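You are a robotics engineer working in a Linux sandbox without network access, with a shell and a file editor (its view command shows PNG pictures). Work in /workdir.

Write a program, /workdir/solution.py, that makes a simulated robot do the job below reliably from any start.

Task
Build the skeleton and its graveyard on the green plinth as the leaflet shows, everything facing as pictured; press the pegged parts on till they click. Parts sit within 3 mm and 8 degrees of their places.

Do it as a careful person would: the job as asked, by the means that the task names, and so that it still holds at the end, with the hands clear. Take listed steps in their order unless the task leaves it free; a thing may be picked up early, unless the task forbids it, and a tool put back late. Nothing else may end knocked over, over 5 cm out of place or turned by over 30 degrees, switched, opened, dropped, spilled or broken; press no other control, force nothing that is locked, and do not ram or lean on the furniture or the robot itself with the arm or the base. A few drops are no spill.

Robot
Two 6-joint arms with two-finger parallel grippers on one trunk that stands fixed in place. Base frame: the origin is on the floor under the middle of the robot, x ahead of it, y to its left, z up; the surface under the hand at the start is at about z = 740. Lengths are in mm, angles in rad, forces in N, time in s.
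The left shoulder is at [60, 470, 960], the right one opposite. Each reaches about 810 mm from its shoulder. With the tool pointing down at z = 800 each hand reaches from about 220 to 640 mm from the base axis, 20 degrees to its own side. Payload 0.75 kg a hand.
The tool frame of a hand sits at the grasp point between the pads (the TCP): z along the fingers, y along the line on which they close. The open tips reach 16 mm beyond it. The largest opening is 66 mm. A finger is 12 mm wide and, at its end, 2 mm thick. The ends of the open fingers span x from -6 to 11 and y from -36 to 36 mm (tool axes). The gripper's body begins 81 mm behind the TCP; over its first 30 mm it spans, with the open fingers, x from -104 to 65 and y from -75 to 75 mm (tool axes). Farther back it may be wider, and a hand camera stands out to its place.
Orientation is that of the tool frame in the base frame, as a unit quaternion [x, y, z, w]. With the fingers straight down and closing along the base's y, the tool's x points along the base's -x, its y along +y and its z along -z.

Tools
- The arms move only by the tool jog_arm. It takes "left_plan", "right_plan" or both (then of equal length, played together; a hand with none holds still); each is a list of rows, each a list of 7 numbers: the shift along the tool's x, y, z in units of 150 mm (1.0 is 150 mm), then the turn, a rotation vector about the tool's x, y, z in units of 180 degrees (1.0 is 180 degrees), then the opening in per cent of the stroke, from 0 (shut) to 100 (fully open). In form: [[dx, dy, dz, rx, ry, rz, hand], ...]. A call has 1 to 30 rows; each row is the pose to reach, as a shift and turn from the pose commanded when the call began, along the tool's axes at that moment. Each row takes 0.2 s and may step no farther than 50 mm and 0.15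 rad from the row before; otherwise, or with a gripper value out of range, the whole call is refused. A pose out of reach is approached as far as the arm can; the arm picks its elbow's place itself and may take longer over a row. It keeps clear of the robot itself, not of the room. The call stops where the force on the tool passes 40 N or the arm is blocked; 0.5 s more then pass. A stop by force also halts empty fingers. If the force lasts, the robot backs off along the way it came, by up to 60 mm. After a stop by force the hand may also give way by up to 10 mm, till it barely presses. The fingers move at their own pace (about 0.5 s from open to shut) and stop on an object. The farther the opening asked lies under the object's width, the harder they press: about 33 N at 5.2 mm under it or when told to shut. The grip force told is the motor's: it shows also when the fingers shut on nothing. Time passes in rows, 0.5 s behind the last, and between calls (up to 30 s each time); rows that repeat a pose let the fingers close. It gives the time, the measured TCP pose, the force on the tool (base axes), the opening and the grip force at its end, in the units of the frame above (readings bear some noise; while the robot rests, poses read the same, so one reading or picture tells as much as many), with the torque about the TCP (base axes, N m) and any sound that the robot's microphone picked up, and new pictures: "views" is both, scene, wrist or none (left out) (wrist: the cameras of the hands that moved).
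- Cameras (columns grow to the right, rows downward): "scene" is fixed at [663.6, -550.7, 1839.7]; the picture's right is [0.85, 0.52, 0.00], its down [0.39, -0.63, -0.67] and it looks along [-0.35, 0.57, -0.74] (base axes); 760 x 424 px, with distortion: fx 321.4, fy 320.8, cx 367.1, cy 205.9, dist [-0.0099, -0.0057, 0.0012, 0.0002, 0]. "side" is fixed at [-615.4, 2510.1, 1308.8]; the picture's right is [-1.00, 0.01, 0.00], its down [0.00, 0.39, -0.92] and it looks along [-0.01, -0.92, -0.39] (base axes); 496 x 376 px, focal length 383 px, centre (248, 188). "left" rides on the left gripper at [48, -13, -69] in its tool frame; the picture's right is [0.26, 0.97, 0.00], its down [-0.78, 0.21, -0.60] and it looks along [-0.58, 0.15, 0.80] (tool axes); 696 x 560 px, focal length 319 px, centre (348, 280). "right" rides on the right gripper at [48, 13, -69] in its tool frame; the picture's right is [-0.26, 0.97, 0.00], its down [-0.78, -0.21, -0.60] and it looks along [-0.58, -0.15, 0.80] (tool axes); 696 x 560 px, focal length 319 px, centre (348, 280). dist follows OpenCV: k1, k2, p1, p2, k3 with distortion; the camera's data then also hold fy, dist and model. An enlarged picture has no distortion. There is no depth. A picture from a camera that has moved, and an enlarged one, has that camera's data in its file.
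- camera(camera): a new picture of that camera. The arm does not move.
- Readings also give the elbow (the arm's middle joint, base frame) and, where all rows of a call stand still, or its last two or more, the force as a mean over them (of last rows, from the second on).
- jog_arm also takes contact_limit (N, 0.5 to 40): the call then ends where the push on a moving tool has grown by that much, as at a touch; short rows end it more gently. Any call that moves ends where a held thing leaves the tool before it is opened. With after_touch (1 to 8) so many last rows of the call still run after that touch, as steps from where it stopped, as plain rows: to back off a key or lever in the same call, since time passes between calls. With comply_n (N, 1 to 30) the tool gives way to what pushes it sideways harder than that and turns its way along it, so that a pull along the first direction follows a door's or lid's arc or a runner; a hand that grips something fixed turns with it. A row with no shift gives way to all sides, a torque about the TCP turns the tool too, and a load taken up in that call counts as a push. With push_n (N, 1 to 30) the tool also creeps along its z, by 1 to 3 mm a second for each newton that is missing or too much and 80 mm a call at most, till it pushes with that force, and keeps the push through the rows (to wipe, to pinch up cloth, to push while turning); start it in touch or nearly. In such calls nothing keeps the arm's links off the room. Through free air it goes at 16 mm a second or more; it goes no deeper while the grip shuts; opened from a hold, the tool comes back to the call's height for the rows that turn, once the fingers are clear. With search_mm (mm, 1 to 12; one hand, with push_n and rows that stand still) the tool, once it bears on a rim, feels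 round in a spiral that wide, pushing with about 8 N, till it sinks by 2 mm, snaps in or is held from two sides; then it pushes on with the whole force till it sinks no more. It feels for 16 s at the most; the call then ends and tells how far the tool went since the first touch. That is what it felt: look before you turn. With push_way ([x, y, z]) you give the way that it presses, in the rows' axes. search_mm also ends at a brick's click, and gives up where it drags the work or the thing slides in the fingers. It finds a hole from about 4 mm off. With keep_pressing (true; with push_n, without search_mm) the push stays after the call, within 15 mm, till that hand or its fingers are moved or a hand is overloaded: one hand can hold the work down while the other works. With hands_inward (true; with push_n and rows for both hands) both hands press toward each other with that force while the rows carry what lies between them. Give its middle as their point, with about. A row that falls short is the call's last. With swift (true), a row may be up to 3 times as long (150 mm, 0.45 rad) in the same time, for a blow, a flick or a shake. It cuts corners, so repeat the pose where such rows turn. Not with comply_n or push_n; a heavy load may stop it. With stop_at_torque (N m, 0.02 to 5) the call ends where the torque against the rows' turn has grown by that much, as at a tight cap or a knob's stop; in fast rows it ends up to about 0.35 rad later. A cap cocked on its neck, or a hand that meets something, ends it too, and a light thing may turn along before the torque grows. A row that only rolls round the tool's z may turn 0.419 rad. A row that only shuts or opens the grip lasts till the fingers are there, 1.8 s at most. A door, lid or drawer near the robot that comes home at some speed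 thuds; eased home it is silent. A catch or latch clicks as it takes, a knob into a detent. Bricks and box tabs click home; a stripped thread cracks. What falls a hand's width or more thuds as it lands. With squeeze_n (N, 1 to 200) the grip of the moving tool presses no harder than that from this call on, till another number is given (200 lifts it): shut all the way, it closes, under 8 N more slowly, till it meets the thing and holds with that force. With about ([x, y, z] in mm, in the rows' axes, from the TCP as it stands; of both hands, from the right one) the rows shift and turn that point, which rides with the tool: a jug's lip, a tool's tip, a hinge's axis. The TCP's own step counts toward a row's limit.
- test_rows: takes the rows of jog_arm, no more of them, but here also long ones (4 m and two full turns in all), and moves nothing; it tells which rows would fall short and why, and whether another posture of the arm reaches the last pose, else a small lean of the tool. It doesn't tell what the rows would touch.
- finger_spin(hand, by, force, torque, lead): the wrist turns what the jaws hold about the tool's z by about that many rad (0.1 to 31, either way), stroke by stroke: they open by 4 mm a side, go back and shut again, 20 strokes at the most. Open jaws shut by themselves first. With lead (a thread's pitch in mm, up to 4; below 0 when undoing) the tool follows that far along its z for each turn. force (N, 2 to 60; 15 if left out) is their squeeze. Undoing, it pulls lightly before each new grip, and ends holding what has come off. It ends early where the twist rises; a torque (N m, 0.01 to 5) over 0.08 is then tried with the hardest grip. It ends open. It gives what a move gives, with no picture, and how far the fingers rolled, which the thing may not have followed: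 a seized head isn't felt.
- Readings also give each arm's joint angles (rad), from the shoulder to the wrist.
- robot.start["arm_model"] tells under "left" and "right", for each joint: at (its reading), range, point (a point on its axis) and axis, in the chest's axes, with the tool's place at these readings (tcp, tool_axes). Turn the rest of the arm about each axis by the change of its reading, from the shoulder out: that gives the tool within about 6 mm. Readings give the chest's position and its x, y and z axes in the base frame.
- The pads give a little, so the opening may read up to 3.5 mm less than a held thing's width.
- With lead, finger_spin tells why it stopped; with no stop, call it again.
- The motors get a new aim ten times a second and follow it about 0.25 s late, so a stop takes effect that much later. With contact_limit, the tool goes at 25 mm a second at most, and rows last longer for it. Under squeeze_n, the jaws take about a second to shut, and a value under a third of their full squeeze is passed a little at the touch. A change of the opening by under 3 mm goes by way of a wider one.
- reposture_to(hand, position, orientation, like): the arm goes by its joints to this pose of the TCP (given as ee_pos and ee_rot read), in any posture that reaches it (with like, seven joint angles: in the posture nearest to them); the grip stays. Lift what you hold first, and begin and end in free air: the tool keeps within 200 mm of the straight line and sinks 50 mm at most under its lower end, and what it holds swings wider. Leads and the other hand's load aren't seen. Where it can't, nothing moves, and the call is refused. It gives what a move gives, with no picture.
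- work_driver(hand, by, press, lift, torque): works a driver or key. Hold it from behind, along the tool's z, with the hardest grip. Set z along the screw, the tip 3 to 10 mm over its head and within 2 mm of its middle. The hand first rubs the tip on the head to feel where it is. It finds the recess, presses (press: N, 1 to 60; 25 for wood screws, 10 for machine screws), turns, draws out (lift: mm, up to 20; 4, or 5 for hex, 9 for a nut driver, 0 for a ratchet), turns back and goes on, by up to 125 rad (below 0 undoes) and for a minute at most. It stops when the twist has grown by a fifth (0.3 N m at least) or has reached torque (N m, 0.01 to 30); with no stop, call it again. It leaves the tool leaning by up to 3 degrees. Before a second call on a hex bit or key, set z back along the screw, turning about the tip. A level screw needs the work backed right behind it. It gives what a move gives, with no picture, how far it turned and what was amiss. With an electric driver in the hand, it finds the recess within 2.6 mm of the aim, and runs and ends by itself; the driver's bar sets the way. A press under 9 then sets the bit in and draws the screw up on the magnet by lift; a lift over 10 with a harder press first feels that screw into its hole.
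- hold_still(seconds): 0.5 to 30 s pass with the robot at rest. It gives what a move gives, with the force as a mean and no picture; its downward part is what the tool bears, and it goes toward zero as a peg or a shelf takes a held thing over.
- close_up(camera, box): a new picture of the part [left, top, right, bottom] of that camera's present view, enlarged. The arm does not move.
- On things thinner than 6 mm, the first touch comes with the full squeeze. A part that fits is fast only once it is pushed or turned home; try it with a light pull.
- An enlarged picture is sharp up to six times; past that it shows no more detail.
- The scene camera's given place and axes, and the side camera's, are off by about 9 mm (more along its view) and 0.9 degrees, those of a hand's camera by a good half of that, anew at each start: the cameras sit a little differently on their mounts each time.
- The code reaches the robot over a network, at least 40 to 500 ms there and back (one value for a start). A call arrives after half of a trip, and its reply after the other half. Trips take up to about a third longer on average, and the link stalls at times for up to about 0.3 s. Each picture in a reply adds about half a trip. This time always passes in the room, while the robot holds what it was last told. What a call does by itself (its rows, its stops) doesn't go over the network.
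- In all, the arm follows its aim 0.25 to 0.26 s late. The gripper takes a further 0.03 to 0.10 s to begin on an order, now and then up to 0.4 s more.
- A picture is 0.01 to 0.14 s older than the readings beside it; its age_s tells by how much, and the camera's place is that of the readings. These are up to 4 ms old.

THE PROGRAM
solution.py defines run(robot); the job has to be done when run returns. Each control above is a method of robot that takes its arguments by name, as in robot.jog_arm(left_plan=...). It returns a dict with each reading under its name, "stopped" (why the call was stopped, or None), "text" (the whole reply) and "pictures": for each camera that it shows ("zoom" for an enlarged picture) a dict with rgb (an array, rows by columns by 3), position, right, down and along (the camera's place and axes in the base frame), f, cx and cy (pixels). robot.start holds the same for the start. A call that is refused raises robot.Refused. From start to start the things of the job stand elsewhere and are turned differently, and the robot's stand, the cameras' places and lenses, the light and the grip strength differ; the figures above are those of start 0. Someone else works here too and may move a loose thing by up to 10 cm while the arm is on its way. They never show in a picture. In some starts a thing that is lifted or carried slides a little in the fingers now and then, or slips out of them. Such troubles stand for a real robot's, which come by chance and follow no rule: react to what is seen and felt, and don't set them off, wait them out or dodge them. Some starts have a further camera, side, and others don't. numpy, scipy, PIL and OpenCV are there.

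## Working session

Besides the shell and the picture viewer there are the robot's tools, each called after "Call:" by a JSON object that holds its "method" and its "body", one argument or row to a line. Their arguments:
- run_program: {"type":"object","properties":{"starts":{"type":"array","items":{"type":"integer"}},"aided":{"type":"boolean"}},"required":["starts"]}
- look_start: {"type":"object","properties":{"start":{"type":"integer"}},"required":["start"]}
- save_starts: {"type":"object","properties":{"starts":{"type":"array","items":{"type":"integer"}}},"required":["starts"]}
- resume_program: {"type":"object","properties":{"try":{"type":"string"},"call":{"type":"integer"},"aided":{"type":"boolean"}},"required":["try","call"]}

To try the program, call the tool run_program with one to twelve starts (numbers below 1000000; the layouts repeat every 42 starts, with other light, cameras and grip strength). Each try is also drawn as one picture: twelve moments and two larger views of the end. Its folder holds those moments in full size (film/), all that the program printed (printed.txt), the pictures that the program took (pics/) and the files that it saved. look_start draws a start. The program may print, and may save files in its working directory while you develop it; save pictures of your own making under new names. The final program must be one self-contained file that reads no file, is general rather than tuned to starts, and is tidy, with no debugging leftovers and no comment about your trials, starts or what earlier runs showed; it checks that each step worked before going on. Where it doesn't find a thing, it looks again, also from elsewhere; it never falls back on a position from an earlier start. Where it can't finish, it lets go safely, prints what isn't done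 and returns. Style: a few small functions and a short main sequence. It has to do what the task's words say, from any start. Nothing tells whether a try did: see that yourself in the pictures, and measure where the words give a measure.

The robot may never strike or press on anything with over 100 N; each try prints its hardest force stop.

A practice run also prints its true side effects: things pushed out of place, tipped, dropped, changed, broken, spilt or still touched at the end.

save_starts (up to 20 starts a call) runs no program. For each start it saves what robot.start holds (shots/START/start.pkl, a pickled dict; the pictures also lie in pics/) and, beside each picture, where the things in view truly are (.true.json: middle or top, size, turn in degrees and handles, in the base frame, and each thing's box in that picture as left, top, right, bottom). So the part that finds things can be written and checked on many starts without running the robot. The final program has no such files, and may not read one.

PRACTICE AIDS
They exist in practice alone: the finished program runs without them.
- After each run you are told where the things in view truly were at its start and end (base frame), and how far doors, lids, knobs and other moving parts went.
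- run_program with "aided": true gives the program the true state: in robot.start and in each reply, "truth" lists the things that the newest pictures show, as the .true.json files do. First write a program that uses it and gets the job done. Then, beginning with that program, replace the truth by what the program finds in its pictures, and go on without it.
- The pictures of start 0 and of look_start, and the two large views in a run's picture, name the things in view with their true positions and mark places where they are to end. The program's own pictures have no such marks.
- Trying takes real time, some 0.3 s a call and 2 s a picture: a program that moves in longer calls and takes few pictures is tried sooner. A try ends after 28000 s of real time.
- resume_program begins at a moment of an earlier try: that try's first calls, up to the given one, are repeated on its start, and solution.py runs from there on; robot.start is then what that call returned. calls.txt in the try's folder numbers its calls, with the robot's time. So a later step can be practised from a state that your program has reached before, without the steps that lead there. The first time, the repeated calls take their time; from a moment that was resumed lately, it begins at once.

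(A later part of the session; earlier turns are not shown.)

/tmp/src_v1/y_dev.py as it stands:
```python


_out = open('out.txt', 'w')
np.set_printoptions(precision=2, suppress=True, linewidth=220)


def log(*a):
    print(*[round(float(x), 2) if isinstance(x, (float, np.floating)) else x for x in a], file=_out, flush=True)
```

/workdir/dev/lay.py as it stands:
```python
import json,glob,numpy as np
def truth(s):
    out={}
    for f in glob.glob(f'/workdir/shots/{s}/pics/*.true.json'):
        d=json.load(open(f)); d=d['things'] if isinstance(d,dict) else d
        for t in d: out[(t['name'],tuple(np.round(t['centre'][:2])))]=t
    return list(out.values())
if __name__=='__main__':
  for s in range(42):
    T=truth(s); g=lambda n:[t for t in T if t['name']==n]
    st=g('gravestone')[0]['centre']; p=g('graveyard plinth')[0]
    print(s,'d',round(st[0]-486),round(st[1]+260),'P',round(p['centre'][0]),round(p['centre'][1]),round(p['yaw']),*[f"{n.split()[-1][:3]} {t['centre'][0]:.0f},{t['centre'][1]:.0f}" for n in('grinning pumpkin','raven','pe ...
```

```bash
cd /workdir; cat src/e_survey.py src/f_plan.py src/g_find.py src/y_dev.py
```

```text
# ---------------------------------------------------------------- learning the arms' errors

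FREE = (15, 15, 15, 0.06, 0.06, 0.1)


def measure_mount(arm, picture):
    """Finds how the camera sits on the hand from the outline of the fingers."""
    blades = Shape(finger_solids(arm.width)[:2], step=1)
    blades.sharp[:] = False
    blades.sides[blades.points[:, 2] < -24] = 0
    view = View(picture, arm.nominal)
    fit = search(view, blades, [np.eye(4)], 10, (4, 4, 4, 0.008, 0.008, 0.008), axes=(X, Y, Z), keep=8, blur=7)[0]
    noise = inv(fit.information + np.eye(6) * 1e-6) + np.diag([0.1] * 3 + [0.001] * 3) ** 2 if fit.score > 0.6 else None
    log('mount', arm.side, fit.score, twist(fit.T))
    return noise is not None and arm.calibration.update(lambda x: twist(arm.calibration.mount(arm.side, x) @ fit.T), noise)


def learn_from_plinth(arm, view, fit):
    seen, cal = inv(view.camera) @ fit.T, arm.calibration
    lever = np.eye(6)
    lever[:3, 3:] = np.cross(np.eye(3), inv(seen)[:3, 3])
    noise = inv(fit.information + np.eye(6) * 1e-6) + lever @ np.diag([0.6] * 3 + [0.002] * 3) ** 2 @ lever.T
    ok = cal.update(lambda x: twist(inv(cal.camera(arm.side, view.q, arm.nominal, x) @ seen) @ cal.plinth(x)), noise)
    view.camera = cal.camera(arm.side, view.q, arm.nominal)
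    fit.T = view.camera @ seen
    return ok


def tool_looking_at(arm, target, distance, way, roll, row=-0.45):
    """A tool pose whose camera sees the target above the fingers, along that way."""
    ray = unit(apply(arm.nominal, [0, row, 1]) - arm.nominal[:3, 3])
    swing = lambda a, b: pose(turn=unit(np.cross(a, b) + 1e-9) * np.arccos(np.clip(a @ b, -1, 1)))
    R = swing(-Z, way) @ pose(turn=Z * roll) @ DOWN @ swing(ray, Z)
    return pose(target - R[:3, :3] @ (ray * distance + arm.nominal[:3, 3])) @ R


def slanted(azimuth, slope):
    return np.array([np.cos(azimuth) * np.sin(slope), np.sin(azimuth) * np.sin(slope), -np.cos(slope)])


def aloft(T, floor):
    """Whether all of the hand is above the floor, before the leaflet and off the robot's deck."""
    x, y, z = apply(T, hand_points(OPEN)).T
    return z.min() > floor and (x - 0.55 * (z - TABLE)).max() < 590 and T[0, 3] > 215 and x.min() > 120


def viewpoints(arm, target, distances, slopes, floor):
    """All tried tool poses within reach that look at the target and stay above the floor."""
    away = np.arctan2(*(target - SHOULDER[arm.side])[1::-1])
    poses = [tool_looking_at(arm, target, d, slanted(away + a, s), away + r) for d in distances for s in rad(slopes)
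             for a in rad(np.arange(0, 360, 30)) for r in rad(np.arange(-120, 121, 40))]
    return [T for T in poses if slack(arm.side, T) > 0.15 and aloft(T, floor)]


def frame(view, points, margin=12.0):
    """A box of the picture that holds the points."""
    pixels, size = view.pixel(points), np.array(view.free.shape[::-1])
    half = min(1, max(1 / 6, ((np.ptp(pixels, axis=0) + 2 * margin) / size).max())) * size / 2
    middle = np.clip((pixels.min(0) + pixels.max(0)) / 2, half, size - half)
    return np.r_[middle - half, middle + half]


def close_look(arm, points, margin=12.0):
    return arm.look(frame(arm.sight, points, margin))


def gauge(arm, guesses, radius, view):
    """Learns from the plinth as it shows in the view; tells whether it was found."""
    fit = search(view, PLINTH, guesses, radius, FREE, keep=8, blur=6)[0]
    if fit.score > 0.6 and not arm.calibration.P[40:].any():
        arm.calibration.expect_plinth(fit.T)
    ok = fit.score > 0.6 and learn_from_plinth(arm, view, fit)
    log('gauge', arm.side, fit.score, ok, getattr(arm.calibration, 'surprise', 0), twist(fit.T) * D)
    return ok


def calibrate(arm, around):
    """Learns the arm's errors from looking at the plinth in postures that differ as much as they can."""
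    cal, been, good = arm.calibration, [], 0
    poses = viewpoints(arm, np.r_[around, TABLE + 20], (250, 330, 430), (10, 25, 40, 55), 870)
    postures = np.array([joints(arm.side, T) for T in poses])
    for _ in range(12):
        if good:
            merit = norm((postures[:, None] - been) * [3, 2, 1.5, 1.5, 1.5, 0.5], axis=2).min(1)
        else:
            merit = np.array([T[2, 3] / 100 - 4 * T[2, 2] for T in poses]) - abs(postures[:, 5])
        arm.travel(poses.pop(merit.argmax()))
        been, postures = been + [arm.q], np.delete(postures, merit.argmax(), axis=0)
        if good:
            guesses = [cal.plinth() @ pose(turn=Z * a) for a in rad([-4, 0, 4])]
            good += gauge(arm, guesses, 30, close_look(arm, apply(cal.plinth(), PLINTH.corners), 30))
        else:
            view = arm.look()
            good += gauge(arm, Part('plinth').turned(flat(*(green_patch(view)[1] or around), TABLE)), 45, view)
        if good == 7:
            return
    raise Trouble(f'the {arm.side} camera does not make out the plinth')


# ---------------------------------------------------------------- choosing arm, grasp and place

ACROSS, ALONG, ROUND = (0, 180), (90, 270), range(0, 360, 15)
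GRIPS = dict(  # the pinched point, the ways to close (0: along y), the width there, and a cost
    plinth=[((0, 19, 40), ACROSS, 46, 0)],
    fence=[((0, 0, 24), ACROSS, 6, 0)],
    cross=[((0, 0, 45), ACROSS, 8, 0)],
    gravestone=[((0, 0, 38), ACROSS, 8, 0)],
    candle=[((0, 0, 24), ROUND, 12, 0)],
    pumpkin=[((0, 0, 14), range(0, 360, 45), 33, 0)],
    raven=[((-1, 0, 17), ACROSS, 15, 0)],
    pelvis=[((0, 0, 13), ACROSS, 18, 0), ((0, 0, 17), ALONG, 52, 2)],
    leg=[((1, 0, 10.3), ACROSS, 8, 0)],
    arm=[((1, 0, 10.3), ACROSS, 8, 0)],
    backbone=[((0, 0, 22), ROUND, 20, 0)],
    ribcage=[((0, 0, 29), ACROSS, 33, 0), ((0, 0, 52), ACROSS + ALONG, 8, 4)],
    skull=[((0, 0, 42), ALONG, 39, 0), ((0, 0, 42), ACROSS, 49, 1)],
    hat=[((0, 0, 18), ROUND, 26, 0)])
DECK = Thing(Shape([box(400, 1400, -100, 78)], step=500), flat(-32, 0, TABLE))
NEIGHBOURS = Shape([box(600, 600, 0, 85)], step=500)  # room kept for what stands beside the mat


class Grasp:
    """A pose of the tool in a part's frame."""

    def __init__(self, point, azimuth, tilt, width, cost):
        self.T = flat(*point, rad(azimuth)) @ DOWN @ pose(turn=Y * rad(tilt)) @ pose(-PAD)
        self.width, self.opening, self.cost = width, min(OPEN, width + 13), cost + abs(tilt) / 8
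        self.tilt = tilt  # DEV


def grasps(part):
    return [Grasp(point, azimuth, tilt, width, cost) for point, azimuths, width, cost in GRIPS[part.name]
            for azimuth in azimuths for tilt in range(-45, 46, 5)]


def strain(arm, T):
    """A cost that grows toward the limits of the arm's reach."""
    room = slack(arm.side, T)
    return np.inf if room < 0.07 else 12 * max(0, 0.3 - room)


class Table:
    """The things on the table, and the two arms that work there."""

    def __init__(self, robot):
        calibration = Calibration()
        self.arms, self.things, self.mat = [Arm(robot, side, calibration) for side in SHOULDER], [], None

    def named(self, name):
        return [thing for thing in self.things if thing.name == name]

    def others(self, *parts):
        return [thing for thing in self.things if thing not in parts]

    def borne_by(self, part):
        """The part and all that sits on it."""
        return [thing for thing in self.things if part in thing.stack]

    def other_arm(self, arm):
        return self.arms[arm is self.arms[0]]

    @property
    def neighbours(self):
        low, high = self.mat
        return [Thing(NEIGHBOURS, flat(low[0] + 300, y, TABLE)) for y in (low[1] - 355, high[1] + 360)]

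    def room(self, points, things):
        """How far the points stay from the things, the table and the leaflet."""
        x, _, z = points.T
        return min(z.min() - TABLE, self.mat[1, 0] + 48 - (x - 0.55 * (z - TABLE)).max(), gap(points, things, 12))

    def crowding(self, arm, T, opening, things):
        """A cost that grows as the hand, on its way to T, comes near to anything."""
        points, body = hand_points(opening), apply(T, BODY_POINTS)
        fingers = np.concatenate([apply(T @ pose(-Z * back), points[:-len(body)]) for back in (0, 20, 45)])
        room = min(self.room(fingers, things), self.room(body, things) - 5,
                   gap(apply(forward(arm.side, arm.aim(T) + SAG), points), [DECK]) - 12)
        return np.inf if room < 1 else max(0, 7 - room) ** 2 / 8 + (5 - gap(body, self.neighbours, 5)) / 5

    def plan(self, part, goals, limit=np.inf):
        """The cheapest arm, grasp and goal for taking the part to one of the goals (pose, cost); None if there is none."""
        self.park(*self.arms)
        things, queue, numbers, refused = self.others(*self.borne_by(part)), [], count(), 0
        for arm, grasp in product(self.arms, grasps(part)):
            heappush(queue, (grasp.cost + strain(arm, part.T @ grasp.T), next(numbers), 0, arm, grasp, None))
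        while queue and queue[0][0] < limit and refused < 25:
            cost, _, stage, arm, grasp, goal = heappop(queue)
            if stage == 0:
                cost += self.crowding(arm, part.T @ grasp.T, grasp.opening, things)
                later = [(cost + more + strain(arm, T @ grasp.T), T) for T, more in goals if cost + more < limit]
            elif stage == 1:
                later = [(cost + self.crowding(arm, goal @ grasp.T, min(OPEN, grasp.width + 8), things), goal)]
            elif arm.reaches(part.T @ grasp.T) and arm.reaches(goal @ grasp.T):
                log('  plan', part.name, arm.side, 'cost', cost, 'tilt', grasp.tilt, 'w', grasp.width, 'from', part.T[:2, 3], 'goal', twist(goal)[[0, 1, 5]])
                return arm, grasp, goal
            else:
                later, refused = [], refused + 1
            for cost, goal in later:
                heappush(queue, (cost, next(numbers), stage + 1, arm, grasp, goal))

    def spots(self, part, reserved=()):
        """Goals on free places of the mat, with a cost for being cramped, hard to reach or far away."""
        low, high = self.mat
        radius = norm(part.shape.corners[:, :2], axis=1).max()
        places = np.mgrid[low[0] + radius:high[0] - radius:12, low[1] + radius:high[1] - radius:12].reshape(2, -1).T
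        room = np.min([thing.shape.distance(apply(inv(thing.T), np.c_[places, np.full(len(places), TABLE + z)]))
                       for thing in [*self.others(part), *reserved] for z in (8, 30)], axis=0) - radius
        reach = cdist(places, [shoulder[:2] for shoulder in SHOULDER.values()]).min(1)
        cost = ((40 - room).clip(0) + (reach - 560).clip(0) + (275 - places[:, 0]).clip(0)) / 8
        cost, goals = np.where(room < 10, np.inf, cost + norm(places - part.T[:2, 3], axis=1) / 100), []
        while len(goals) < 100 and cost.min() < np.inf:
            best = places[cost.argmin()]
            goals += [(flat(*best, TABLE, yaw), cost.min()) for yaw in rad(np.arange(0, 360, 45))]
            cost[norm(places - best, axis=1) < 40] = np.inf
        return goals

    def park(self, *arms):
        for arm in arms:
            T = flat(330, 400 * np.sign(SHOULDER[arm.side][1]), 1030) @ DOWN
            if norm(arm.tool[:3, 3] - T[:3, 3]) > 50:
                arm.travel(T, self.things)


# ---------------------------------------------------------------- finding things

STANDING = (4, 4, 2, 0.015, 0.015, 0.1)
TONES = dict(fence='black', raven='black', hat='black', pumpkin='orange')


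def channels(view):
    return np.moveaxis(cv2.GaussianBlur(view.image, (0, 0), 1.5), 2, 0)


def green_patch(view):
    """The area and the middle of the largest green patch on the table that could be the plinth."""
    r, g, b = channels(view)
    labels = cv2.connectedComponents(np.uint8((g > 1.02 * r) & (g > 1.12 * b) & (g > 0.3) & (view.free > 0)))[1]
    patches = [(0, None)]
    for k in np.argsort(-np.bincount(labels.ravel())[1:])[:4] + 1:
        hull = cv2.convexHull(view.ground(np.argwhere(labels == k)[::5, ::-1], TABLE + 13)[:, :2].astype('f'))
        (x, y), sides, _ = cv2.minAreaRect(hull)
        if max(sides) < 260 and min(sides) > 70 and x < 680:
            patches.append((cv2.contourArea(hull), (x, y)))
    return max(patches, key=lambda patch: patch[0])


def blue_mat(views):
    """The least and the greatest x and y of the mat."""
    points = []
    for view in views:
        r, g, b = channels(view)
        blue = cv2.morphologyEx(np.uint8((b > 1.08 * r) & (g > 1.05 * r) & (b > 0.3) & (view.free > 0)), cv2.MORPH_OPEN, np.ones((7, 7)))
        ground = view.ground(np.argwhere(blue)[::7, ::-1], TABLE)
        points.append(ground[norm(ground - view.camera[:3, 3], axis=1) < 600, :2])
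    cells, hits = np.unique(np.concatenate(points) // 5, axis=0, return_counts=True)
    if (hits > 2).sum() < 1000:
        raise Trouble('the mat is not to be seen')
    return np.percentile(cells[hits > 2] * 5 + 2.5, [0.5, 99.5], axis=0)


def lookouts(arm, roll=0.0):
    """Tool poses from which the arm's camera sees its half of the table."""
    side, poses = np.sign(SHOULDER[arm.side][1]), []
    for x, y in ((250, 370), (250, 100), (470, 100), (470, 370)):
        target = np.array([x, y * side, TABLE])
        away = np.arctan2(*(target - SHOULDER[arm.side])[1::-1])
        tries = (tool_looking_at(arm, target, 400, slanted(away, slope), roll, -0.5) for slope in rad([0, 10, 20, 30]))
        poses += [T for T in tries if slack(arm.side, T) > 0.15][:1]
    return poses


def tour(table, near, roll=0.0):
    """Takes the hands from lookout to lookout, the nearest first, and gives each arm with its view."""
    stops = [(arm, T) for arm in table.arms for T in lookouts(arm, roll)]
    for arm, T in stops if near is None else sorted(stops, key=lambda stop: norm(stop[1][:2, 3] - near)):
        table.park(table.other_arm(arm))
        arm.travel(T, table.things)
        yield arm, arm.look()


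def sights(table, view):
    """Places on and near the mat where something shows that is not known, the most striking first."""
    dx, dy = (cv2.Sobel(view.image, -1, i, 1 - i, scale=1 / 8) for i in (1, 0))
    free = cv2.erode(view.free, np.ones((5, 5))) * ~view.covered(table.things, 4)
    weight = free / ((dx * dx + dy * dy).sum(2) + 0.03 ** 2)
    xx, xy, yy = (cv2.GaussianBlur(weight * products.sum(2), (0, 0), 9) for products in (dx * dx, dx * dy, dy * dy))
    corners = (xx + yy) / 2 - np.hypot((xx - yy) / 2, xy)
    peaks = np.argwhere((corners == cv2.dilate(corners, np.ones((21, 21)))) & (corners > 0.07))
    places = view.ground(peaks[np.argsort(-corners[tuple(peaks.T)]), ::-1], TABLE + 18)
    inside = ((places[:, :2] > table.mat[0] - [50, 130]) & (places[:, :2] < table.mat[1] + [50, 130])).all(1)
    return places[inside & (unit(view.camera[:3, 3] - places)[:, 2] > 0.8)]


def tone(view, thing, others):
    """The colour that shows where the thing is taken to be."""
    pixels = view.image[view.covered([thing]) & (view.free > 0)]
    r, g, b = np.median(pixels, axis=0) if len(pixels) else (0, 0, 1)
    log('     tone', np.array([r, g, b]) * 100) if TONE_LOG else 0  # DEV
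    return 'black' if max(r, b) < 0.47 else 'blue' if b > 1.08 * r else 'orange' if r > 1.25 * g and r > 1.8 * b else 'pale'


def recognise(table, view, part, guesses, radius):
    """The best fit of the part near the guesses that has the part's colour."""
    others = table.others(part)
    fits = search(view, part.shape, guesses, radius, STANDING, others, keep=6, blur=5)
    return next((fit for fit in fits if tone(view, Thing(part.shape, fit.T), others) == TONES.get(part.name, 'pale')), Fit(guesses[0]))


def find_loose(table, parts, near=None):
    """Finds parts that stand about, from enlarged pictures of whatever is not known."""
    best = {part: Fit(None) for part in parts}
    table.things = table.others(*parts)
    for roll, enough in ((0, 0.58), (0.8, 0.5), (-0.8, 0.45)):
        seen = []
        for arm, view in tour(table, near, roll):
            for place in sights(table, view):
                if gap(place[None], [part for part in parts if part in table.things]) > 15 and all(norm(place - p) > 18 for p in seen):
                    seen.append(place)
                    zoom = close_look(arm, place + box(120, 120, 0, 0), 0)
                    fits = {part: recognise(table, zoom, part, part.turned(flat(*place[:2], TABLE)), 32) for part in best}
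                    part = max(fits, key=lambda part: fits[part].evidence)
                    log('  sight', place[:2], *[f'{p.name[:3]} {f.score:.2f}/{f.evidence:.0f}' for p, f in fits.items() if f.length])
                    best[part] = max(best[part], fits[part], key=lambda fit: fit.evidence)
                for part in [part for part in best if best[part].score > enough]:
                    part.put(best.pop(part).T)
                    table.things.append(part)
                    log('found', part.name, twist(part.T) * D)
                if not best:
                    return
    raise Trouble('not found: ' + ', '.join(part.name for part in best))


def find_large(table, base, views):
    """Finds the plinth, the tray or the rack, with all that sits on it, in the first view that shows it well."""
    base.put(np.eye(4))
    shape, best = joined(table.borne_by(base), base.T), Fit(None)
    for view in views:
        middle = view.ground(view.centre - [0, 0.4 * view.f], TABLE)[0]
        fit = search(view, shape, base.turned(pose(middle)), 200, (6, 6, 4, 0.02, 0.02, 0.1), keep=6, blur=4)[0]
        best = max(best, fit, key=lambda fit: fit.evidence * (fit.score > 0.55))
        if best.score > 0.66 and best.length > 6 * shape.radius:
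            break
    log('found', base.name, best.score, best.length / shape.radius, twist(best.T) * D if best.score else '')
    if best.score < 0.55:
        raise Trouble(f'not found: {base.name}')
    base.put(flat(*best.T[:2, 3], TABLE, heading(best.T)))


def survey(table):
    """Learns the arms' errors and where all the parts are."""
    for arm in table.arms:
        if not measure_mount(arm, arm.robot.start['pictures'][arm.side]):
            table.park(arm)
            measure_mount(arm, arm.robot.camera(camera=arm.side)['pictures'][arm.side])
    looks = list(tour(table, None))
    around = max((green_patch(view) for _, view in looks), key=lambda patch: patch[0])[1]
    if not around:
        raise Trouble('not found: plinth')
    for arm in table.arms[::-1]:
        table.park(table.other_arm(arm))
        calibrate(arm, around)
    for arm, view in looks:
        view.camera = arm.calibration.camera(arm.side, view.q, arm.nominal)
    views = [view for _, view in looks]
    table.mat, table.things = blue_mat(views), [Part('plinth', arm.calibration.plinth())]
    arm.robot.note('cal', x=arm.calibration.x, P=arm.calibration.P)  # DEV
    for name, members in PACKED.items():
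        holder = Part(name)
        table.things += [holder] + [Part(member, place, holder) for member, place in members]
        find_large(table, holder, chain(views, (view for _, view in tour(table, None, 0.8))))
    find_loose(table, [Part(name) for name in PEGGED])


_out = open('out.txt', 'w')
np.set_printoptions(precision=1, suppress=True, linewidth=220)


def log(*a):
    print(*[round(float(x), 2) if isinstance(x, (float, np.floating)) else x for x in a], file=_out, flush=True)


def said(reply):
    return ' | '.join(l for l in reply['text'].split('\n') if l and not l.startswith(('left_', 'right_', 'chest', 'clock')))[:400]

D = np.array([1, 1, 1, 57.3, 57.3, 57.3])
TONE_LOG = False
```

```bash
cd /workdir; cat src/h_hands.py; cat dev/build.sh dev/logw.py dev/common.py dev/m5.py dev/m9.py
```

```text
# ---------------------------------------------------------------- taking and setting down

STANDING = (4, 4, 2, 0.015, 0.015, 0.08)


def locate(table, arm, part, radius):
    """Measures where the part is, near where it is thought to be."""
    view = close_look(arm, part.corners, 10 + 2 * radius)
    fit = search(view, part.shape, [part.T], radius, STANDING, table.others(part), keep=3, blur=5)[0]
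    log('  locate', part.name, fit.score, twist(inv(part.T) @ fit.T) * [1, 1, 1, 57, 57, 57])
    if fit.score < 0.3:
        raise Trouble(f'the {part.name} is not where it was')
    part.T = fit.T


def pinched(H, grasp):
    """The part's pose H in the hand, once the pads have centred and squared it."""
    off = twist(pose(-PAD) @ H @ grasp.T @ pose(PAD)) * [1, 0, 1, 0, 1, 0]
    return nudged(pose(PAD), off) @ pose(-PAD) @ inv(grasp.T)


def take(table, arm, part, grasp):
    """Grips the part and lifts it a little; returns its pose in the hand."""
    table.park(table.other_arm(arm))
    arm.opening = grasp.opening
    arm.travel(part.T @ grasp.T @ pose(-Z * (110 if part.name == 'plinth' else 60)), table.things)
    locate(table, arm, part, 10)
    arm.move(part.T @ grasp.T @ pose(-Z * 22), 2)
    locate(table, arm, part, 4)
    arm.move(part.T @ grasp.T, 1, pace=10)
    H = pinched(inv(arm.tool) @ part.T, grasp)
    arm.grip(0)
    log('  width', arm.width, grasp.width, twist(H @ grasp.T)[:3])
    if abs(arm.width - grasp.width + 1.5) > 3.5:
        raise Trouble(f'the fingers missed the {part.name}')
    arm.load = apply(H, part.shape.corners[::len(part.shape.corners) // 80 + 1])
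    arm.move(raised(arm.tool, 8 if part.name == 'plinth' else 18), pace=4, free=False)
    return H


def let_go(arm, grasp):
    arm.grip(min(OPEN, grasp.width + 8))
    arm.load = arm.load[:0]
    arm.move(arm.tool @ pose(-Z * 45), pace=10, free=False)


def ferry(table, part, arm, grasp, goal):
    """Stands the part on the table at the goal."""
    H = take(table, arm, part, grasp)
    if part.name == 'plinth':
        arm.move(raised(goal, 8) @ inv(H), 1.5, pace=8)
    else:
        arm.travel(raised(goal, 12) @ inv(H), table.others(part))
        arm.move(raised(goal, 6) @ inv(H), 1.5)
    arm.move(raised(goal, -2.5) @ inv(H), pace=2, free=False)
    part.T = arm.tool @ H
    log('  set down', twist(inv(goal) @ part.T) * [1, 1, 1, 57, 57, 57])
    part.T = flat(*part.T[:2, 3], TABLE, heading(part.T))
    let_go(arm, grasp)


# ---------------------------------------------------------------- fitting a part to its seat

def watching_pose(table, watcher, worker, hover, part, target):
    """A pose from which the free arm's camera sees the seat well, from another side than the working hand's."""
    joint, things = target[:3, 3] + Z * ENTRY[part.name], table.others(part)
    blocks = [*things, DECK, hand(hover, worker.width + 4)]
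    marks = joint + grid(10, 10, (X, Y, Z))
    own = unit(joint - (hover @ worker.nominal)[:3, 3])
    busy = np.concatenate([limb(worker.side, raised(hover, h)) for h in (-20, 20)])
    ranked = []
    for distance, slope, azimuth in product((210, 270, 340, 420), rad([45, 60, 72]), rad(np.arange(0, 360, 15))):
        way = slanted(azimuth, slope)
        eye = joint - way * distance
        if norm(eye - SHOULDER[watcher.side]) < 720:
            hidden = np.any([t.shape.hides(apply(inv(t.T), marks), apply(inv(t.T), eye)) for t in blocks if t is not part.base], axis=0)
            ranked.append((distance / 200 + 4 * hidden.mean() + 3 * (own @ way) ** 2 - slope, distance, way, azimuth))
    for cost, distance, way, azimuth in sorted(ranked, key=lambda item: item[0]):
        poses = [tool_looking_at(watcher, joint, distance, way, azimuth + roll) for roll in rad(np.arange(0, 360, 30))]
        for T in sorted(poses, key=lambda T: abs(joints(watcher.side, T)[[3, 5]]).sum()):
            if slack(watcher.side, T) > 0.12:
                points = apply(T, hand_points(OPEN))
                if (points[:, 2].min() > TABLE + 30 and table.room(points, things) > 11 and gap(points, things) > 25
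                        and cdist(limb(watcher.side, T), busy).min() > 60 and watcher.way(T, blocks)):
                    log('  watch', cost, distance, way, joints(watcher.side, T))
                    return T


class Fitting:
    """A held part near its seat, as the cameras of both hands see it."""

    def __init__(self, table, arm, part, H, seat):
        self.table, self.arm, self.part, self.H, self.seat, self.entry = table, arm, part, H, seat, ENTRY[part.name]
        self.watcher = table.other_arm(arm)
        self.bases, self.stack = {arm: part.base.T, self.watcher: part.base.T}, joined(part.below, part.base.T)

    @property
    def offset(self):
        """The part's pose in the frame of its seat."""
        return inv(self.bases[self.arm] @ self.seat) @ self.arm.tool @ self.H

    def tool_at(self, height):
        return self.bases[self.arm] @ self.seat @ pose(Z * height) @ inv(self.H)

    @property
    def point(self):
        return (self.arm.tool @ self.H)[:3, 3]

    @property
    def height(self):
        return self.offset[2, 3]

    def miss(self, height):
        """The shift, in the base's axes, that brings the part to that height over its seat."""
        return apply(self.bases[self.arm] @ self.seat, Z * height) - self.point

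    def hover(self, height):
        if norm(twist(self.offset)[3:]) > rad(1.5) or norm(self.miss(height)) > 7:
            self.arm.move(self.tool_at(height + 1), pace=3)
        for _ in range(4):
            if not -1 < self.height - height < 1.5:
                self.arm.nudge(self.point, self.miss(height), [0, 1, 4])

    def aim(self):
        """Moves sideways till the shoulder alone would lower the part into the mouth of its seat."""
        for k in range(7):
            miss, fall = self.miss(self.entry - 0.5), self.arm.levers(self.point)[:, 1]
            miss -= fall * miss[2] / fall[2]
            if norm(miss) < 0.5 + 0.08 * k:
                break
            self.arm.nudge(self.point, 0.85 * miss, [0, 4])
        log('    aimed', k, self.offset[:3, 3], norm(miss))

    def dip(self):
        """Lowers the part by the shoulder, with a few newtons at most; tells whether it went in."""
        arm, lever = self.arm, -self.arm.levers(self.point)[2, 1]
        for force in (0, 2, 3):
            command = arm.command.copy()
            command[1] = arm.q[1] + arm.bias[1] + arm.band[1] + max(force * lever / STIFFNESS[1], (self.height - self.entry + 2.5) / lever)
            arm.ramp(command)
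            log('    dip', force, self.offset[:3, 3])
            if self.height < self.entry - 2.2:
                return True

    def enter(self):
        for _ in range(12):
            self.hover(self.entry + 2.5)
            self.aim()
            self.measure(3)
            self.aim()
            entered = self.dip()
            self.measure(3)
            if entered and self.height < self.entry - 1.8:
                return
        raise Trouble(f'the {self.part.name} would not go in')

    def press(self):
        """Pushes the part home: a pegged one till it clicks."""
        self.arm.nudge(self.point, self.miss(0), [0, 1, 4], free=False)
        for force in (2, 4, 6, 8, 11, 14, 17):
            if self.arm.clicked or (self.part.name in LOOSE and self.height < 0.8 and force > 2):
                break
            self.arm.push(self.point, -Z * force)
            log('    press', force, twist(self.offset) * D, self.arm.force, self.arm.width)
        self.arm.push(self.point, -Z * 0)
        self.measure(3)

    def measure(self, radius):
        """Finds the seat and the held part in the pictures of both hands."""
        arm, part, base = self.arm, self.part, self.part.base
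        loose = np.array([radius / 2] * 3 + [0.015, 0.015, 0.03])
        state = Filter(np.r_[loose, 2, 0.8, 2, 0.02, 0.06, 0.02, loose])

        def poses(x):
            own, far = nudged(self.bases[arm], x), nudged(self.bases[self.watcher], x[12:])
            held = arm.tool @ nudged(pose(PAD), x[6:]) @ pose(-PAD) @ self.H
            return own, held, far, far @ inv(own) @ held

        def find(view, j, shape, radius, things, floor):
            guess = poses(state.x)[j]
            fit = search(view, shape, [guess], radius, (3, 3, 3, 0.02, 0.02, 0.04), things, axes=view.camera[:3, :2].T, keep=3, blur=5)[0]
            good = fit.score > 0.35 and fit.length * norm(guess[:3, 3] - view.camera[:3, 3]) / view.f > 25
            good = good and state.update(lambda x: twist(inv(fit.T) @ poses(x)[j]), fit.noise(view, [floor] * 3 + [0.008] * 3))
            scores.append(f'{fit.score:.2f}' + ('' if good else '!'))  # DEV
            if shape is not self.stack: arm.robot.note('fit', j=j, name=part.name if j % 2 else base.name, T=fit.T, guess=guess)  # DEV
            return good

        found = []
        scores = []  # DEV
        for j, eye in ((0, arm), (2, self.watcher)):
            seat, held = self.bases[eye] @ self.seat, poses(state.x)[j + 1]
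            around = apply(seat, box(50, 50, -25, 0)) if j else apply(seat, box(70, 70, TABLE + 13 - seat[2, 3], 0))
            view = close_look(eye, np.r_[apply(held, part.shape.corners), around], 6)
            shift = self.bases[eye] @ inv(base.T)
            things = [Thing(t.shape, shift @ t.T) for t in self.table.others(part, *part.below)]
            things += [hand(held @ inv(self.H), arm.width + 3)] * (eye is not arm)
            found.append(find(view, j, self.stack, radius, things + [Thing(part.shape, held)], 1))
            found[-1] |= find(view, j, base.shape, 1.5, things + [Thing(part.shape, poses(state.x)[j + 1])], 0.2)
            found.append(find(view, j + 1, part.shape, 4, things + [Thing(self.stack, poses(state.x)[j])], 0.2))
        self.bases[arm], held, self.bases[self.watcher], _ = poses(state.x)
        self.H = inv(arm.tool) @ held
        log('  measure', twist(self.offset) * D, 'dH', state.x[6:12] * D, 'dB', state.x[:3], state.x[12:15], *scores)
        if sum(found) < 3:
            raise Trouble(f'the {part.name} and its seat cannot be made out')
#!/bin/bash
# usage: build.sh main.py [run label]
cd /workdir; cat src/[a-y]_*.py dev/logw.py dev/common.py $1 > solution.py
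if [ -n "$2" ]; then (cd dev; python - $2 $3 <<'P' >> ../solution.py
import sys,pickle,base64
from rl import load
st=[kw for n,kw,r in load(sys.argv[1]) if n=='note' and kw['what']=='state' and (kw['label']==sys.argv[2] or str(kw['n'])==sys.argv[2])][-1]
print('resume at call',st['n'],file=sys.stderr)
print("N0=%d"%st["n"])
print("import base64\nSTATE=_pk.loads(base64.b64decode(%r))"%base64.b64encode(pickle.dumps(st['state'])))
P
); fi
python -m py_compile solution.py && rm -rf __pycache__ && wc -l solution.py
import pickle as _pk, cv2 as _cv2, time as _time
class Logged:
    """Development wrapper: records every call and reply."""
    def __init__(s,robot):
        s._r=robot; s.start=robot.start; s.Refused=robot.Refused; s._f=open('log.pkl','wb'); s.n=0; s._put('start',{},robot.start)
    def _put(s,name,kw,r):
        q=dict(r); q['pictures']={c:{**p,'rgb':_cv2.imencode('.jpg',p['rgb'],[_cv2.IMWRITE_JPEG_QUALITY,97,_cv2.IMWRITE_JPEG_SAMPLING_FACTOR,_cv2.IMWRITE_JPEG_SAMPLING_FACTOR_444])[1]} for c,p in r.get('pictures',{}).items()}
        _pk.dump((name,kw,q),s._f); s._f.flush()
    def note(s,what,**kw):
        _pk.dump(('note',dict(what=what,**kw),{}),s._f); s._f.flush()
    def __getattr__(s,name):
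        def call(**kw):
            r=getattr(s._r,name)(**kw); s.n+=1; s._put(name,kw,r); return r
        return call

def begin(robot):
    cal = Calibration()
    L, R = (Arm(robot, side, cal) for side in ('left', 'right'))
    table = Table((L, R))
    for arm in (L, R):
        measure_mount(arm, robot.start['pictures'][arm.side])
    table.park(R)
    robot.note('survey')
    views = overview(L); table.park(L); views += overview(R)
    area, around = max((green_patch(v) for v in views), key=lambda i: i[0])
    view, fit = find_plinth(R, around)
    cal.plinth_moved(fit.T)
    log(learn_from_plinth(R, view, fit), cal.surprise)
    calibrate(R)
    table.park(R)
    view, fit = find_plinth(L, cal.plinth()[:2, 3])
    log(learn_from_plinth(L, view, fit), cal.surprise)
    calibrate(L)
    table.park(L)
    robot.note('cal', x=cal.x, P=cal.P)
    return table, cal

def things(reply):
    t = reply['truth']
    return t['things'] if isinstance(t, dict) else t

def true_pose(t):
    return flat(*t['centre'][:2], t['foot_top_z'][0], rad(t['yaw']))

NAMES = {'gravestone': 'gravestone', 'grave cross': 'cross', 'picket fence': 'fence', 'toy candle': 'candle', 'top hat': 'hat', 'leg bone': 'leg',
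         'arm bone': 'arm', 'backbone': 'backbone', 'pelvis': 'pelvis', 'ribcage': 'ribcage', 'grinning skull': 'skull', 'raven': 'raven', 'grinning pumpkin': 'pumpkin'}
ORIGIN = dict(gravestone=flat(0, 0, 9), cross=flat(0, 0, 9), fence=flat(0, 0, 9), candle=flat(0, 0, 9), leg=flat(-26.7, 0, 40), arm=flat(-24, 0, 36.5) @ pose(turn=Y * rad(4)), skull=flat(0, 2, 0))

def true_parts(robot, cal):
    th = list(things(robot.start))
    fix = pose((cal.plinth()[:3,3] - true_pose(th[0])[:3,3]) * [1, 1, 0])
    return [Part(NAMES[t['name']], fix @ true_pose(t) @ ORIGIN.get(NAMES[t['name']], np.eye(4))) for t in th if t['name'] in NAMES]

def checkpoint(robot, table, label):
    arms = [(a.command, a.bias, a.unsure, a.opening, a.nominal) for a in table.arms]
    th = [(getattr(t, 'name', 'tray' if t.shape is TRAY else 'rack'), t.T, table.things.index(t.base) if getattr(t, 'base', None) else None, getattr(t, 'seat', None)) for t in table.things]
    cal = table.arms[0].calibration
    robot.note('state', label=label, n=robot.n, state=(cal.x, cal.P, arms, th, table.back))
    log('CHECKPOINT', label, robot.n)

def restore(robot, state):
    cal = Calibration(); cal.x, cal.P, arms, th, back = state
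    robot.start['pictures'] = {s: robot.camera(camera=s)['pictures'][s] for s in ('left', 'right')}
    table = Table(tuple(Arm(robot, side, cal) for side in ('left', 'right'))); table.back = back
    for a, s in zip(table.arms, arms): a.command, a.bias, a.unsure, a.opening, a.nominal = s
    table.things = [Thing(TRAY if n == 'tray' else RACK, T) if n in ('tray', 'rack') else Part(n, T) for n, T, _, _ in th]
    for t, (_, _, b, seat) in zip(table.things, th):
        if b is not None: t.base, t.seat = table.things[b], seat
    robot.note('cal', x=cal.x, P=cal.P)
    return table, cal

D = np.array([1, 1, 1, 57.3, 57.3, 57.3])
def fit_in(table, part, arm, grasp, goal):
    seat, entry = inv(part.base.T) @ goal, ENTRY[part.name]
    H = take(table, arm, part, grasp)
    f = Fitting(table, arm, part, H, seat)
    hover = f.tool_at(entry + 12)
    arm.travel(hover, table.others(part))
    f.watcher.opening = OPEN
    f.watcher.travel(watching_pose(table, f.watcher, arm, hover, part, goal), table.others(part) + [DECK, hand(hover, arm.width + 4)])
    f.measure(12)
    arm.clicked = False
    f.enter()
    f.press()
    let_go(arm, grasp)
    part.T, part.seat = goal, seat
    for eye in (arm, f.watcher):
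        arm.robot.note('placed', name=part.name, T=f.bases[eye] @ seat)
        close_look(eye, apply(f.bases[eye] @ seat, part.shape.corners), 20)
    table.park(f.watcher)

def run(robot):
    robot = Logged(robot)
    robot.n = globals().get('N0', 0)
    if 'STATE' in globals():
        table, cal = restore(robot, STATE)
    else:
        table, cal = begin(robot)
        parts = true_parts(robot, cal) + [Part('hat', flat(207.5, -290, 740))]
        get = lambda n: next(p for p in parts if p.name == n)
        stone = get('gravestone').T[:2, 3]
        table.things = [Part('plinth', cal.plinth())] + parts + [Thing(TRAY, flat(*(stone + [-50, -38]), TABLE)), Thing(RACK, flat(*(stone + [13, 372]), TABLE))]
        checkpoint(robot, table, 'seen')
    get = lambda n: next(p for p in table.things if getattr(p, 'name', 0) == n)
    for name, x, y in (('ribcage', 290, 160), ('skull', 380, 165)):
        if abs(get(name).T[1, 3] - y) > 30:
            ferry(table, get(name), *table.plan(get(name), [(flat(x, y, TABLE, a), 0) for a in rad(np.arange(0, 360, 30))]))
    plinth = get('plinth')
    if plinth.T[0, 3] > 350:
        ferry(table, plinth, *table.plan(plinth, [(flat(310, -20, TABLE, FORWARD), 0)]))
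    done = sum(1 for p in table.things if getattr(p, 'seat', None) is not None)
    for name, base, seat in STEPS[done:]:
        checkpoint(robot, table, name)
        for arm in table.arms: table.park(arm)
        part = next(p for p in table.things if getattr(p, 'name', 0) == name and p.seat is None)
        part.base = get(base)
        log(name.upper())
        for attempt in range(3):
            plan = table.plan(part, [(T, 0) for T in alike(part, part.base.T @ seat)], 99 if name in ('leg', 'arm') or attempt else 5)
            arm, grasp, goal = plan or table.plan(part, table.spots(part))
            try:
                if not plan: ferry(table, part, arm, grasp, goal); continue
                fit_in(table, part, arm, grasp, goal); break
            except Trouble as e:
                log('TROUBLE', e)
                if not arm.opening: return
                arm.move(arm.tool @ pose(-Z * 40), free=False)
    for arm in table.arms: table.park(arm)
    r = robot.camera(camera='scene')
    if 'truth' in r:
        for t in things(r): log(t)
def run(robot):
    robot = Logged(robot); t0 = _time.time()
    cal = Calibration()
    L, R = (Arm(robot, side, cal) for side in ('left', 'right'))
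    table = Table((L, R))
    for arm in (L, R):
        log(measure_mount(arm, robot.start['pictures'][arm.side]))
    table.park(L)
    views = []
    for T in lookouts(R)[1:3]:
        R.travel(T); views.append(R.look())
    area, around = max((green_patch(v) for v in views), key=lambda i: i[0])
    view, fit = find_plinth(R, around)
    cal.plinth_moved(fit.T)
    log(learn_from_plinth(R, view, fit), cal.surprise)
    calibrate(R)
    table.park(R)
    view, fit = find_plinth(L, cal.plinth()[:2, 3])
    log(learn_from_plinth(L, view, fit), cal.surprise)
    calibrate(L)
    robot.note('cal', x=cal.x, P=cal.P)
    known = {}
    for arm in (L, R):
        for T in lookouts(arm):
            arm.travel(T); robot.note('wide'); view = arm.look()
        table.park(arm)
    print(time_used := round(_time.time() - t0), _time.strftime('%H:%M:%S'), np.round(cal.plinth()[:2, 3] - things(robot.start)[0]['centre'][:2]))
```

```bash
cd /workdir; ls; ls start0/pics; ls runs | tail -50; python dev/lay.py | cut -c1-220 | head -50; cat dev/lib.py dev/rl.py dev/mont.py dev/fits.py
```

```text
dev
old
pics
runs
shots
solution.py
src
start0
000_left.json
000_left.png
000_right.json
000_right.png
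000_scene.json
000_scene.png
000_side.json
000_side.png
004_start0
005_start0
006_start0
007_start0
008_start0
008_start42
009_start0
010_start0
011_start0
011_start30
011_start5
012_start0
013_start0
014_start0
015_start0
016_start0
017_start0
018_start0
019_start0
019_start42
020_start0
021_start0
022_start0
022_start42
023_start0
024_start0
025_start0
026_start42
027_start0
028_start0
029_start0
030_start12
030_start24
030_start26
030_start35
030_start5
030_start7
0 d 0 0 P 421 -101 -135 pum 220,-148 rav 233,-206 pel 472,232 bac 335,226 rib 212,63 sku 354,86
1 d 0 100 P 381 11 -88 pum 254,-100 rav 341,145 pel 499,23 bac 535,311 rib 351,309 sku 313,220
2 d 0 -50 P 427 -137 -17 pum 241,-274 rav 259,-83 pel 379,163 bac 329,102 rib 257,68 sku 251,-195
3 d 0 50 P 407 -29 -94 pum 533,-120 rav 291,-95 pel 261,50 bac 266,161 rib 360,181 sku 533,40
4 d 50 50 P 487 -53 -76 pum 599,-352 rav 351,-11 pel 328,-77 bac 475,255 rib 390,265 sku 422,119
5 d 50 150 P 518 32 1 pum 584,-135 rav 347,16 pel 356,173 bac 509,381 rib 395,333 sku 579,157
6 d 50 -50 P 451 -143 -90 pum 295,-235 rav 589,-453 pel 347,-152 bac 553,-107 rib 295,158 sku 432,39
7 d 50 0 P 518 -120 10 pum 266,-348 rav 542,7 pel 280,215 bac 600,68 rib 322,121 sku 367,-62
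8 d 0 -50 P 401 -143 -90 pum 325,-415 rav 282,-234 bac 356,74 rib 272,6 sku 511,-54 hat 536,-500
9 d 0 0 P 443 -93 -25 pum 592,-378 rav 551,-272 pel 374,163 bac 539,96 rib 273,-7 sku 371,69
10 d 50 50 P 506 -23 -95 pum 289,-299 rav 423,-171 pel 396,185 bac 349,-23 rib 468,271 sku 381,75
11 d 0 0 P 442 -68 -27 pum 289,-355 pel 285,-54 bac 466,219 rib 289,203 sku 351,101 hat 529,-399
12 d 100 50 P 512 -76 175 pum 352,-282 rav 300,-133 pel 448,172 bac 616,313 rib 454,259 sku 417,-221
13 d 0 0 P 394 -99 85 pum 546,-393 rav 213,-282 pel 244,187 bac 404,243 rib 336,100 sku 521,-44
14 d 50 0 P 457 -106 -104 pum 314,-201 rav 294,-393 pel 342,116 bac 344,168 rib 274,214 sku 405,52
15 d 0 0 P 397 -74 -92 pum 256,-49 rav 534,-73 pel 258,-121 bac 608,198 rib 272,101 sku 365,192
16 d 50 0 P 495 -104 -95 pum 340,-209 rav 359,-130 pel 286,-23 bac 541,26 rib 252,71 sku 430,94
17 d 0 0 P 404 -114 89 pum 547,-400 pel 233,121 bac 447,234 rib 270,192 sku 377,68 hat 274,-169
18 d 50 0 P 532 -88 -99 pum 344,-204 rav 286,-151 pel 374,-58 bac 590,176 rib 346,207 sku 362,113
19 d 0 0 P 405 -118 -81 pum 301,-413 rav 198,-145 pel 366,31 bac 409,201 rib 267,94 sku 539,-105
20 d 0 50 P 394 -19 -88 pum 526,-367 rav 501,-145 pel 283,47 bac 371,224 rib 228,258 sku 514,16
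21 d 50 0 P 472 -108 -88 pum 281,-269 rav 308,-119 pel 307,136 bac 591,-2 rib 280,229 sku 322,28 hat 351,-169
22 d 0 0 P 376 -114 103 pum 253,-238 rav 243,-98 pel 374,57 bac 491,-87 rib 273,75 sku 386,160
23 d 0 0 P 409 -81 -85 pum 550,-344 rav 248,-333 pel 280,113 bac 270,181 rib 375,103 sku 528,-125
24 d 0 -100 P 310 -193 -1 pum 546,-511 rav 271,-34 pel 246,76 bac 366,143 rib 535,157 sku 347,42
25 d 0 -100 P 380 -175 -82 pum 301,-363 rav 237,-246 pel 377,80 bac 286,169 rib 248,34 sku 375,-24
26 d 0 0 P 413 -110 -86 pum 355,-391 rav 280,-70 pel 271,104 bac 207,146 rib 271,251 sku 532,265
27 d 0 0 P 414 -112 172 pum 250,-320 rav 337,-385 pel 378,41 bac 330,176 rib 252,31 sku 516,239
28 d 50 -100 P 475 -214 -85 pum 310,-317 rav 306,-234 pel 405,-3 bac 240,45 rib 315,-21 sku 357,-144
29 d 0 0 P 400 -126 179 pum 280,-351 rav 334,2 pel 535,36 bac 294,197 rib 366,115 sku 398,4
30 d 0 -50 P 269 -83 96 pum 517,-463 rav 266,-368 pel 513,-182 bac 402,48 rib 325,121 sku 420,162
31 d 0 -100 P 427 -159 178 pum 277,-382 rav 262,-283 pel 537,-44 bac 389,9 rib 339,113 sku 312,-31
32 d 50 -50 P 496 -141 -22 pum 294,-432 rav 312,-283 pel 312,-106 bac 484,165 rib 307,96 sku 426,104
33 d 0 -50 P 436 -131 -144 pum 586,-417 bac 536,58 rib 327,165 sku 266,-23 hat 251,-249
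34 d 0 50 P 456 -33 123 pum 282,-284 rav 300,-199 bac 551,165 rib 329,191 sku 287,102 hat 308,-16
35 d 50 150 P 339 -110 -85 pum 463,-11 rav 375,-266 pel 442,224 bac 408,379 rib 585,423 sku 590,142
36 d 50 -50 P 481 -149 1 pum 558,-471 rav 338,-6 pel 533,177 bac 492,-40 rib 307,151 sku 396,8
37 d 0 -100 P 428 -169 -81 pum 555,-423 rav 261,-400 pel 394,77 bac 285,-224 rib 327,39 sku 273,-87
38 d 50 0 P 513 -155 0 pum 369,-396 rav 352,-123 pel 464,-7 bac 366,238 rib 495,221 sku 289,96
39 d 0 0 P 411 -73 166 pum 257,-355 rav 530,-239 pel 316,195 bac 461,232 rib 241,215 sku 336,109
40 d 0 -100 P 394 -214 -91 pum 269,-301 rav 399,-57 pel 502,-177 bac 342,108 rib 317,-72 sku 315,36
41 d 50 -50 P 443 -116 95 pum 267,-258 rav 550,-204 pel 267,-63 bac 446,41 rib 413,106 sku 269,202
import sys,pickle,json,glob,os
sys.path.insert(0,'/workdir/dev')
from rl import load
from mont import mont
for _f in sorted(glob.glob('/workdir/src/[a-x]_*.py')): exec(compile(open(_f).read(),_f,'exec'))
np.set_printoptions(precision=2,suppress=True,linewidth=220)
def log(*a): print(*[round(float(x), 2) if isinstance(x, (float, np.floating)) else x for x in a])
def draw(im,view,shape,T,col=(255,0,255),k=1,org=(0,0),others=()):
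    i=outline(view,shape,T,others)[0]; d=shape.tangents[i]*shape.lengths[i,None]*.3
    for a,b in zip(view.pixel(apply(T,shape.points[i]-d))-org,view.pixel(apply(T,shape.points[i]+d))-org):
        if np.abs(np.r_[a,b]).max()<5000: cv2.line(im,tuple(np.int32(((a+.5)*k-.5)*16)),tuple(np.int32(((b+.5)*k-.5)*16)),col,1,cv2.LINE_AA,4)
    return im
def crop(view,shape,T,size=340,pad=1.25,lines=True,others=(),col=(255,0,255)):
    p=view.pixel(apply(T,shape.corners)); c=(p.min(0)+p.max(0))/2; h=max(np.ptp(p,axis=0).max()*pad/2,10); org=c-h; k=size/2/h
    im=cv2.warpAffine(view.rgb[...,::-1],np.array([[k,0,(.5-org[0])*k-.5],[0,k,(.5-org[1])*k-.5]]),(size,size),flags=cv2.INTER_CUBIC)
    return draw(im,view,shape,T,col,k,org,others) if lines else im
class Dummy:
    def __init__(s,start): s.start=start
def replay(run):
    """Arms with the final calibration of a logged run, and its pictures as (note, side, view)."""
    Lg=load(run); cal=Calibration(); arms={s:Arm(Dummy(Lg[0][2]),s,cal) for s in('left','right')}
    for n,kw,r in Lg:
        if n=='note' and kw['what']=='cal': cal.x,cal.P=kw['x'],kw['P']
    out=[]; note=None
    for n,kw,r in Lg:
        if n=='note': note=kw
        elif 'left_ee_pos' in r:
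            for a in arms.values(): a.read(r)
        if n in('camera','close_up') and kw['camera'] in arms:
            a=arms[kw['camera']]; v=a.view(r['pictures'].get('zoom') or r['pictures'][kw['camera']]); v.note=note; v.side=a.side; v.tool=a.tool; v.width=a.width; out.append(v); note=None
    return Lg,cal,arms,out
def ortho(views,z=TABLE,k=1.2,xr=(140,680),yr=(-640,640)):
    xs=np.arange(xr[1],xr[0],-1/k); ys=np.arange(yr[1],yr[0],-1/k)
    P=np.stack(np.broadcast_arrays(xs[:,None],ys[None],z),-1); best=np.zeros(P.shape[:2]); im=np.zeros(P.shape,np.uint8)
    for v in views:
        px=v.pixel(P); d=v.camera[:3,3]-P; q=(d[...,2]/norm(d,axis=2))*v.at(v.free,px)
        c=cv2.remap(v.rgb[...,::-1],px.astype('f'),None,cv2.INTER_LINEAR); m=q>best; im[m]=c[m]; best[m]=q[m]
    return im
def canon(v,T,centre,half,size=400,grid_=True):
    """Re-projects the picture to look straight at the part, part's z upward (or its y, from above)."""
    c=apply(T,centre); eye=v.camera[:3,3]; z=unit(c-eye); up=T[:3,2] if abs(z@T[:3,2])<.97 else T[:3,1]
    x=unit(np.cross(z,up)); y=np.cross(z,x); C=pose(eye); C[:3,:3]=np.c_[x,y,z]; f=size/2/half*norm(c-eye)
    K=lambda f,c:np.array([[f,0,c[0]],[0,f,c[1]],[0,0,1]])
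    H=K(f,(size/2-.5,)*2)@C[:3,:3].T@v.camera[:3,:3]@inv(K(v.f,v.centre))
    w=View(dict(rgb=cv2.warpPerspective(v.rgb,H,(size,size),flags=cv2.INTER_CUBIC),f=f,cx=size/2,cy=size/2),C)
    w.free=cv2.warpPerspective(v.free,H,(size,size),flags=cv2.INTER_NEAREST)
    d=-z@T[:3,:3]; w.label='az%.0f el%.0f'%(np.degrees(np.arctan2(d[1],d[0])),np.degrees(np.arcsin(d[2])))
    return w
def bgr(v,gamma=1,label=None):
    im=((v.rgb[...,::-1]/255.)**gamma*255).astype('u1').copy()
    cv2.putText(im,label or getattr(v,'label',''),(4,14),0,.45,(255,0,255),1); return im
import pickle,cv2,glob
class Pic(dict):
    def __getitem__(s,k):
        v=dict.__getitem__(s,k)
        if k=='rgb' and v.ndim<3: return cv2.imdecode(v,1)
        return v
def load(run):
    d=run if '/' in str(run) else sorted(glob.glob(f'/workdir/runs/{int(run):03d}_*'))[0]
    L=[]
    with open(d+'/log.pkl','rb') as f:
        while True:
            try: n,kw,r=pickle.load(f)
            except (EOFError,pickle.UnpicklingError): break
            if 'pictures' in r: r['pictures']={c:Pic(p) for c,p in r['pictures'].items()}
            L.append((n,kw,r))
    return L
import sys,cv2,numpy as np,os
def mont(files,out='/tmp/m.png',cols=2,scale=1,flip=True,label=True):
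    ims=[]
    for f in files:
        im=cv2.imread(f) if isinstance(f,str) else f
        if flip: im=im[::-1,::-1].copy()
        if scale!=1: im=cv2.resize(im,None,fx=scale,fy=scale,interpolation=cv2.INTER_AREA if scale<1 else cv2.INTER_CUBIC)
        if label and isinstance(f,str): cv2.putText(im,os.path.basename(f)[:-4],(4,16),0,0.5,(255,0,255),1)
        ims.append(im)
    h=max(i.shape[0] for i in ims); w=max(i.shape[1] for i in ims)
    rows=(len(ims)+cols-1)//cols
    M=np.zeros((rows*h,cols*w,3),np.uint8)
    for k,i in enumerate(ims): M[k//cols*h:k//cols*h+i.shape[0],k%cols*w:k%cols*w+i.shape[1]]=i
    cv2.imwrite(out,M)
if __name__=='__main__':
    mont(sys.argv[4:],cols=int(sys.argv[1]),scale=float(sys.argv[2]),flip=sys.argv[3]=='1')
from lib import *
def measures(run):
    """list of dict(view, fits) for the pictures that were fitted"""
    Lg=load(run); cal=Calibration()
    base=Lg[0][2]
    if 'left' not in base['pictures']: base['pictures']={s:[r['pictures'][s] for n,kw,r in Lg if n=='camera' and kw['camera']==s][0] for s in('left','right')}
    arms={s:Arm(Dummy(base),s,cal) for s in('left','right')}
    out=[]
    for n,kw,r in Lg:
        if n=='note':
            if kw['what']=='cal': cal.x,cal.P=kw['x'],kw['P']
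            if kw['what']=='state':
                for a,s in zip(arms.values(),kw['state'][2]): a.nominal=s[4]
            if out and kw['what']!='state': out[-1].notes.append(kw)
        elif 'left_ee_pos' in r:
            for a in arms.values(): a.read(r)
        if n in('camera','close_up') and kw['camera'] in arms:
            a=arms[kw['camera']]; v=a.view(r['pictures'].get('zoom') or r['pictures'][kw['camera']]); v.notes=[]; v.side=a.side; v.tool=a.tool; v.width=a.width; out.append(v)
    return out
def shown(v,lines=True,k=.66,gamma=.7):
    im=cv2.resize(bgr(v,gamma,' '),None,fx=k,fy=k,interpolation=cv2.INTER_AREA)
    F=[n for n in v.notes if n['what']=='fit']
    if lines:
        for n,c in zip(F,((0,255,255),(255,0,255))): draw(im,v,SHAPES[n['name']],n['T'],c,k,others=[Thing(SHAPES[m['name']],m['T']) for m in F if m is not n])
    return im
if __name__=='__main__':
    V=[v for v in measures(sys.argv[1]) if any(n['what']=='fit' for n in v.notes)]
    print([(i,[n['name'] for n in v.notes if n['what']=='fit'][1]) for i,v in enumerate(V) if i%2==0 and (i==0 or V[i-2].notes[1]['name']!=v.notes[1]['name'])],len(V))
    mont([shown(V[int(a.strip('r'))],'r' not in a) for a in sys.argv[2:]],cols=3,flip=False)
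```

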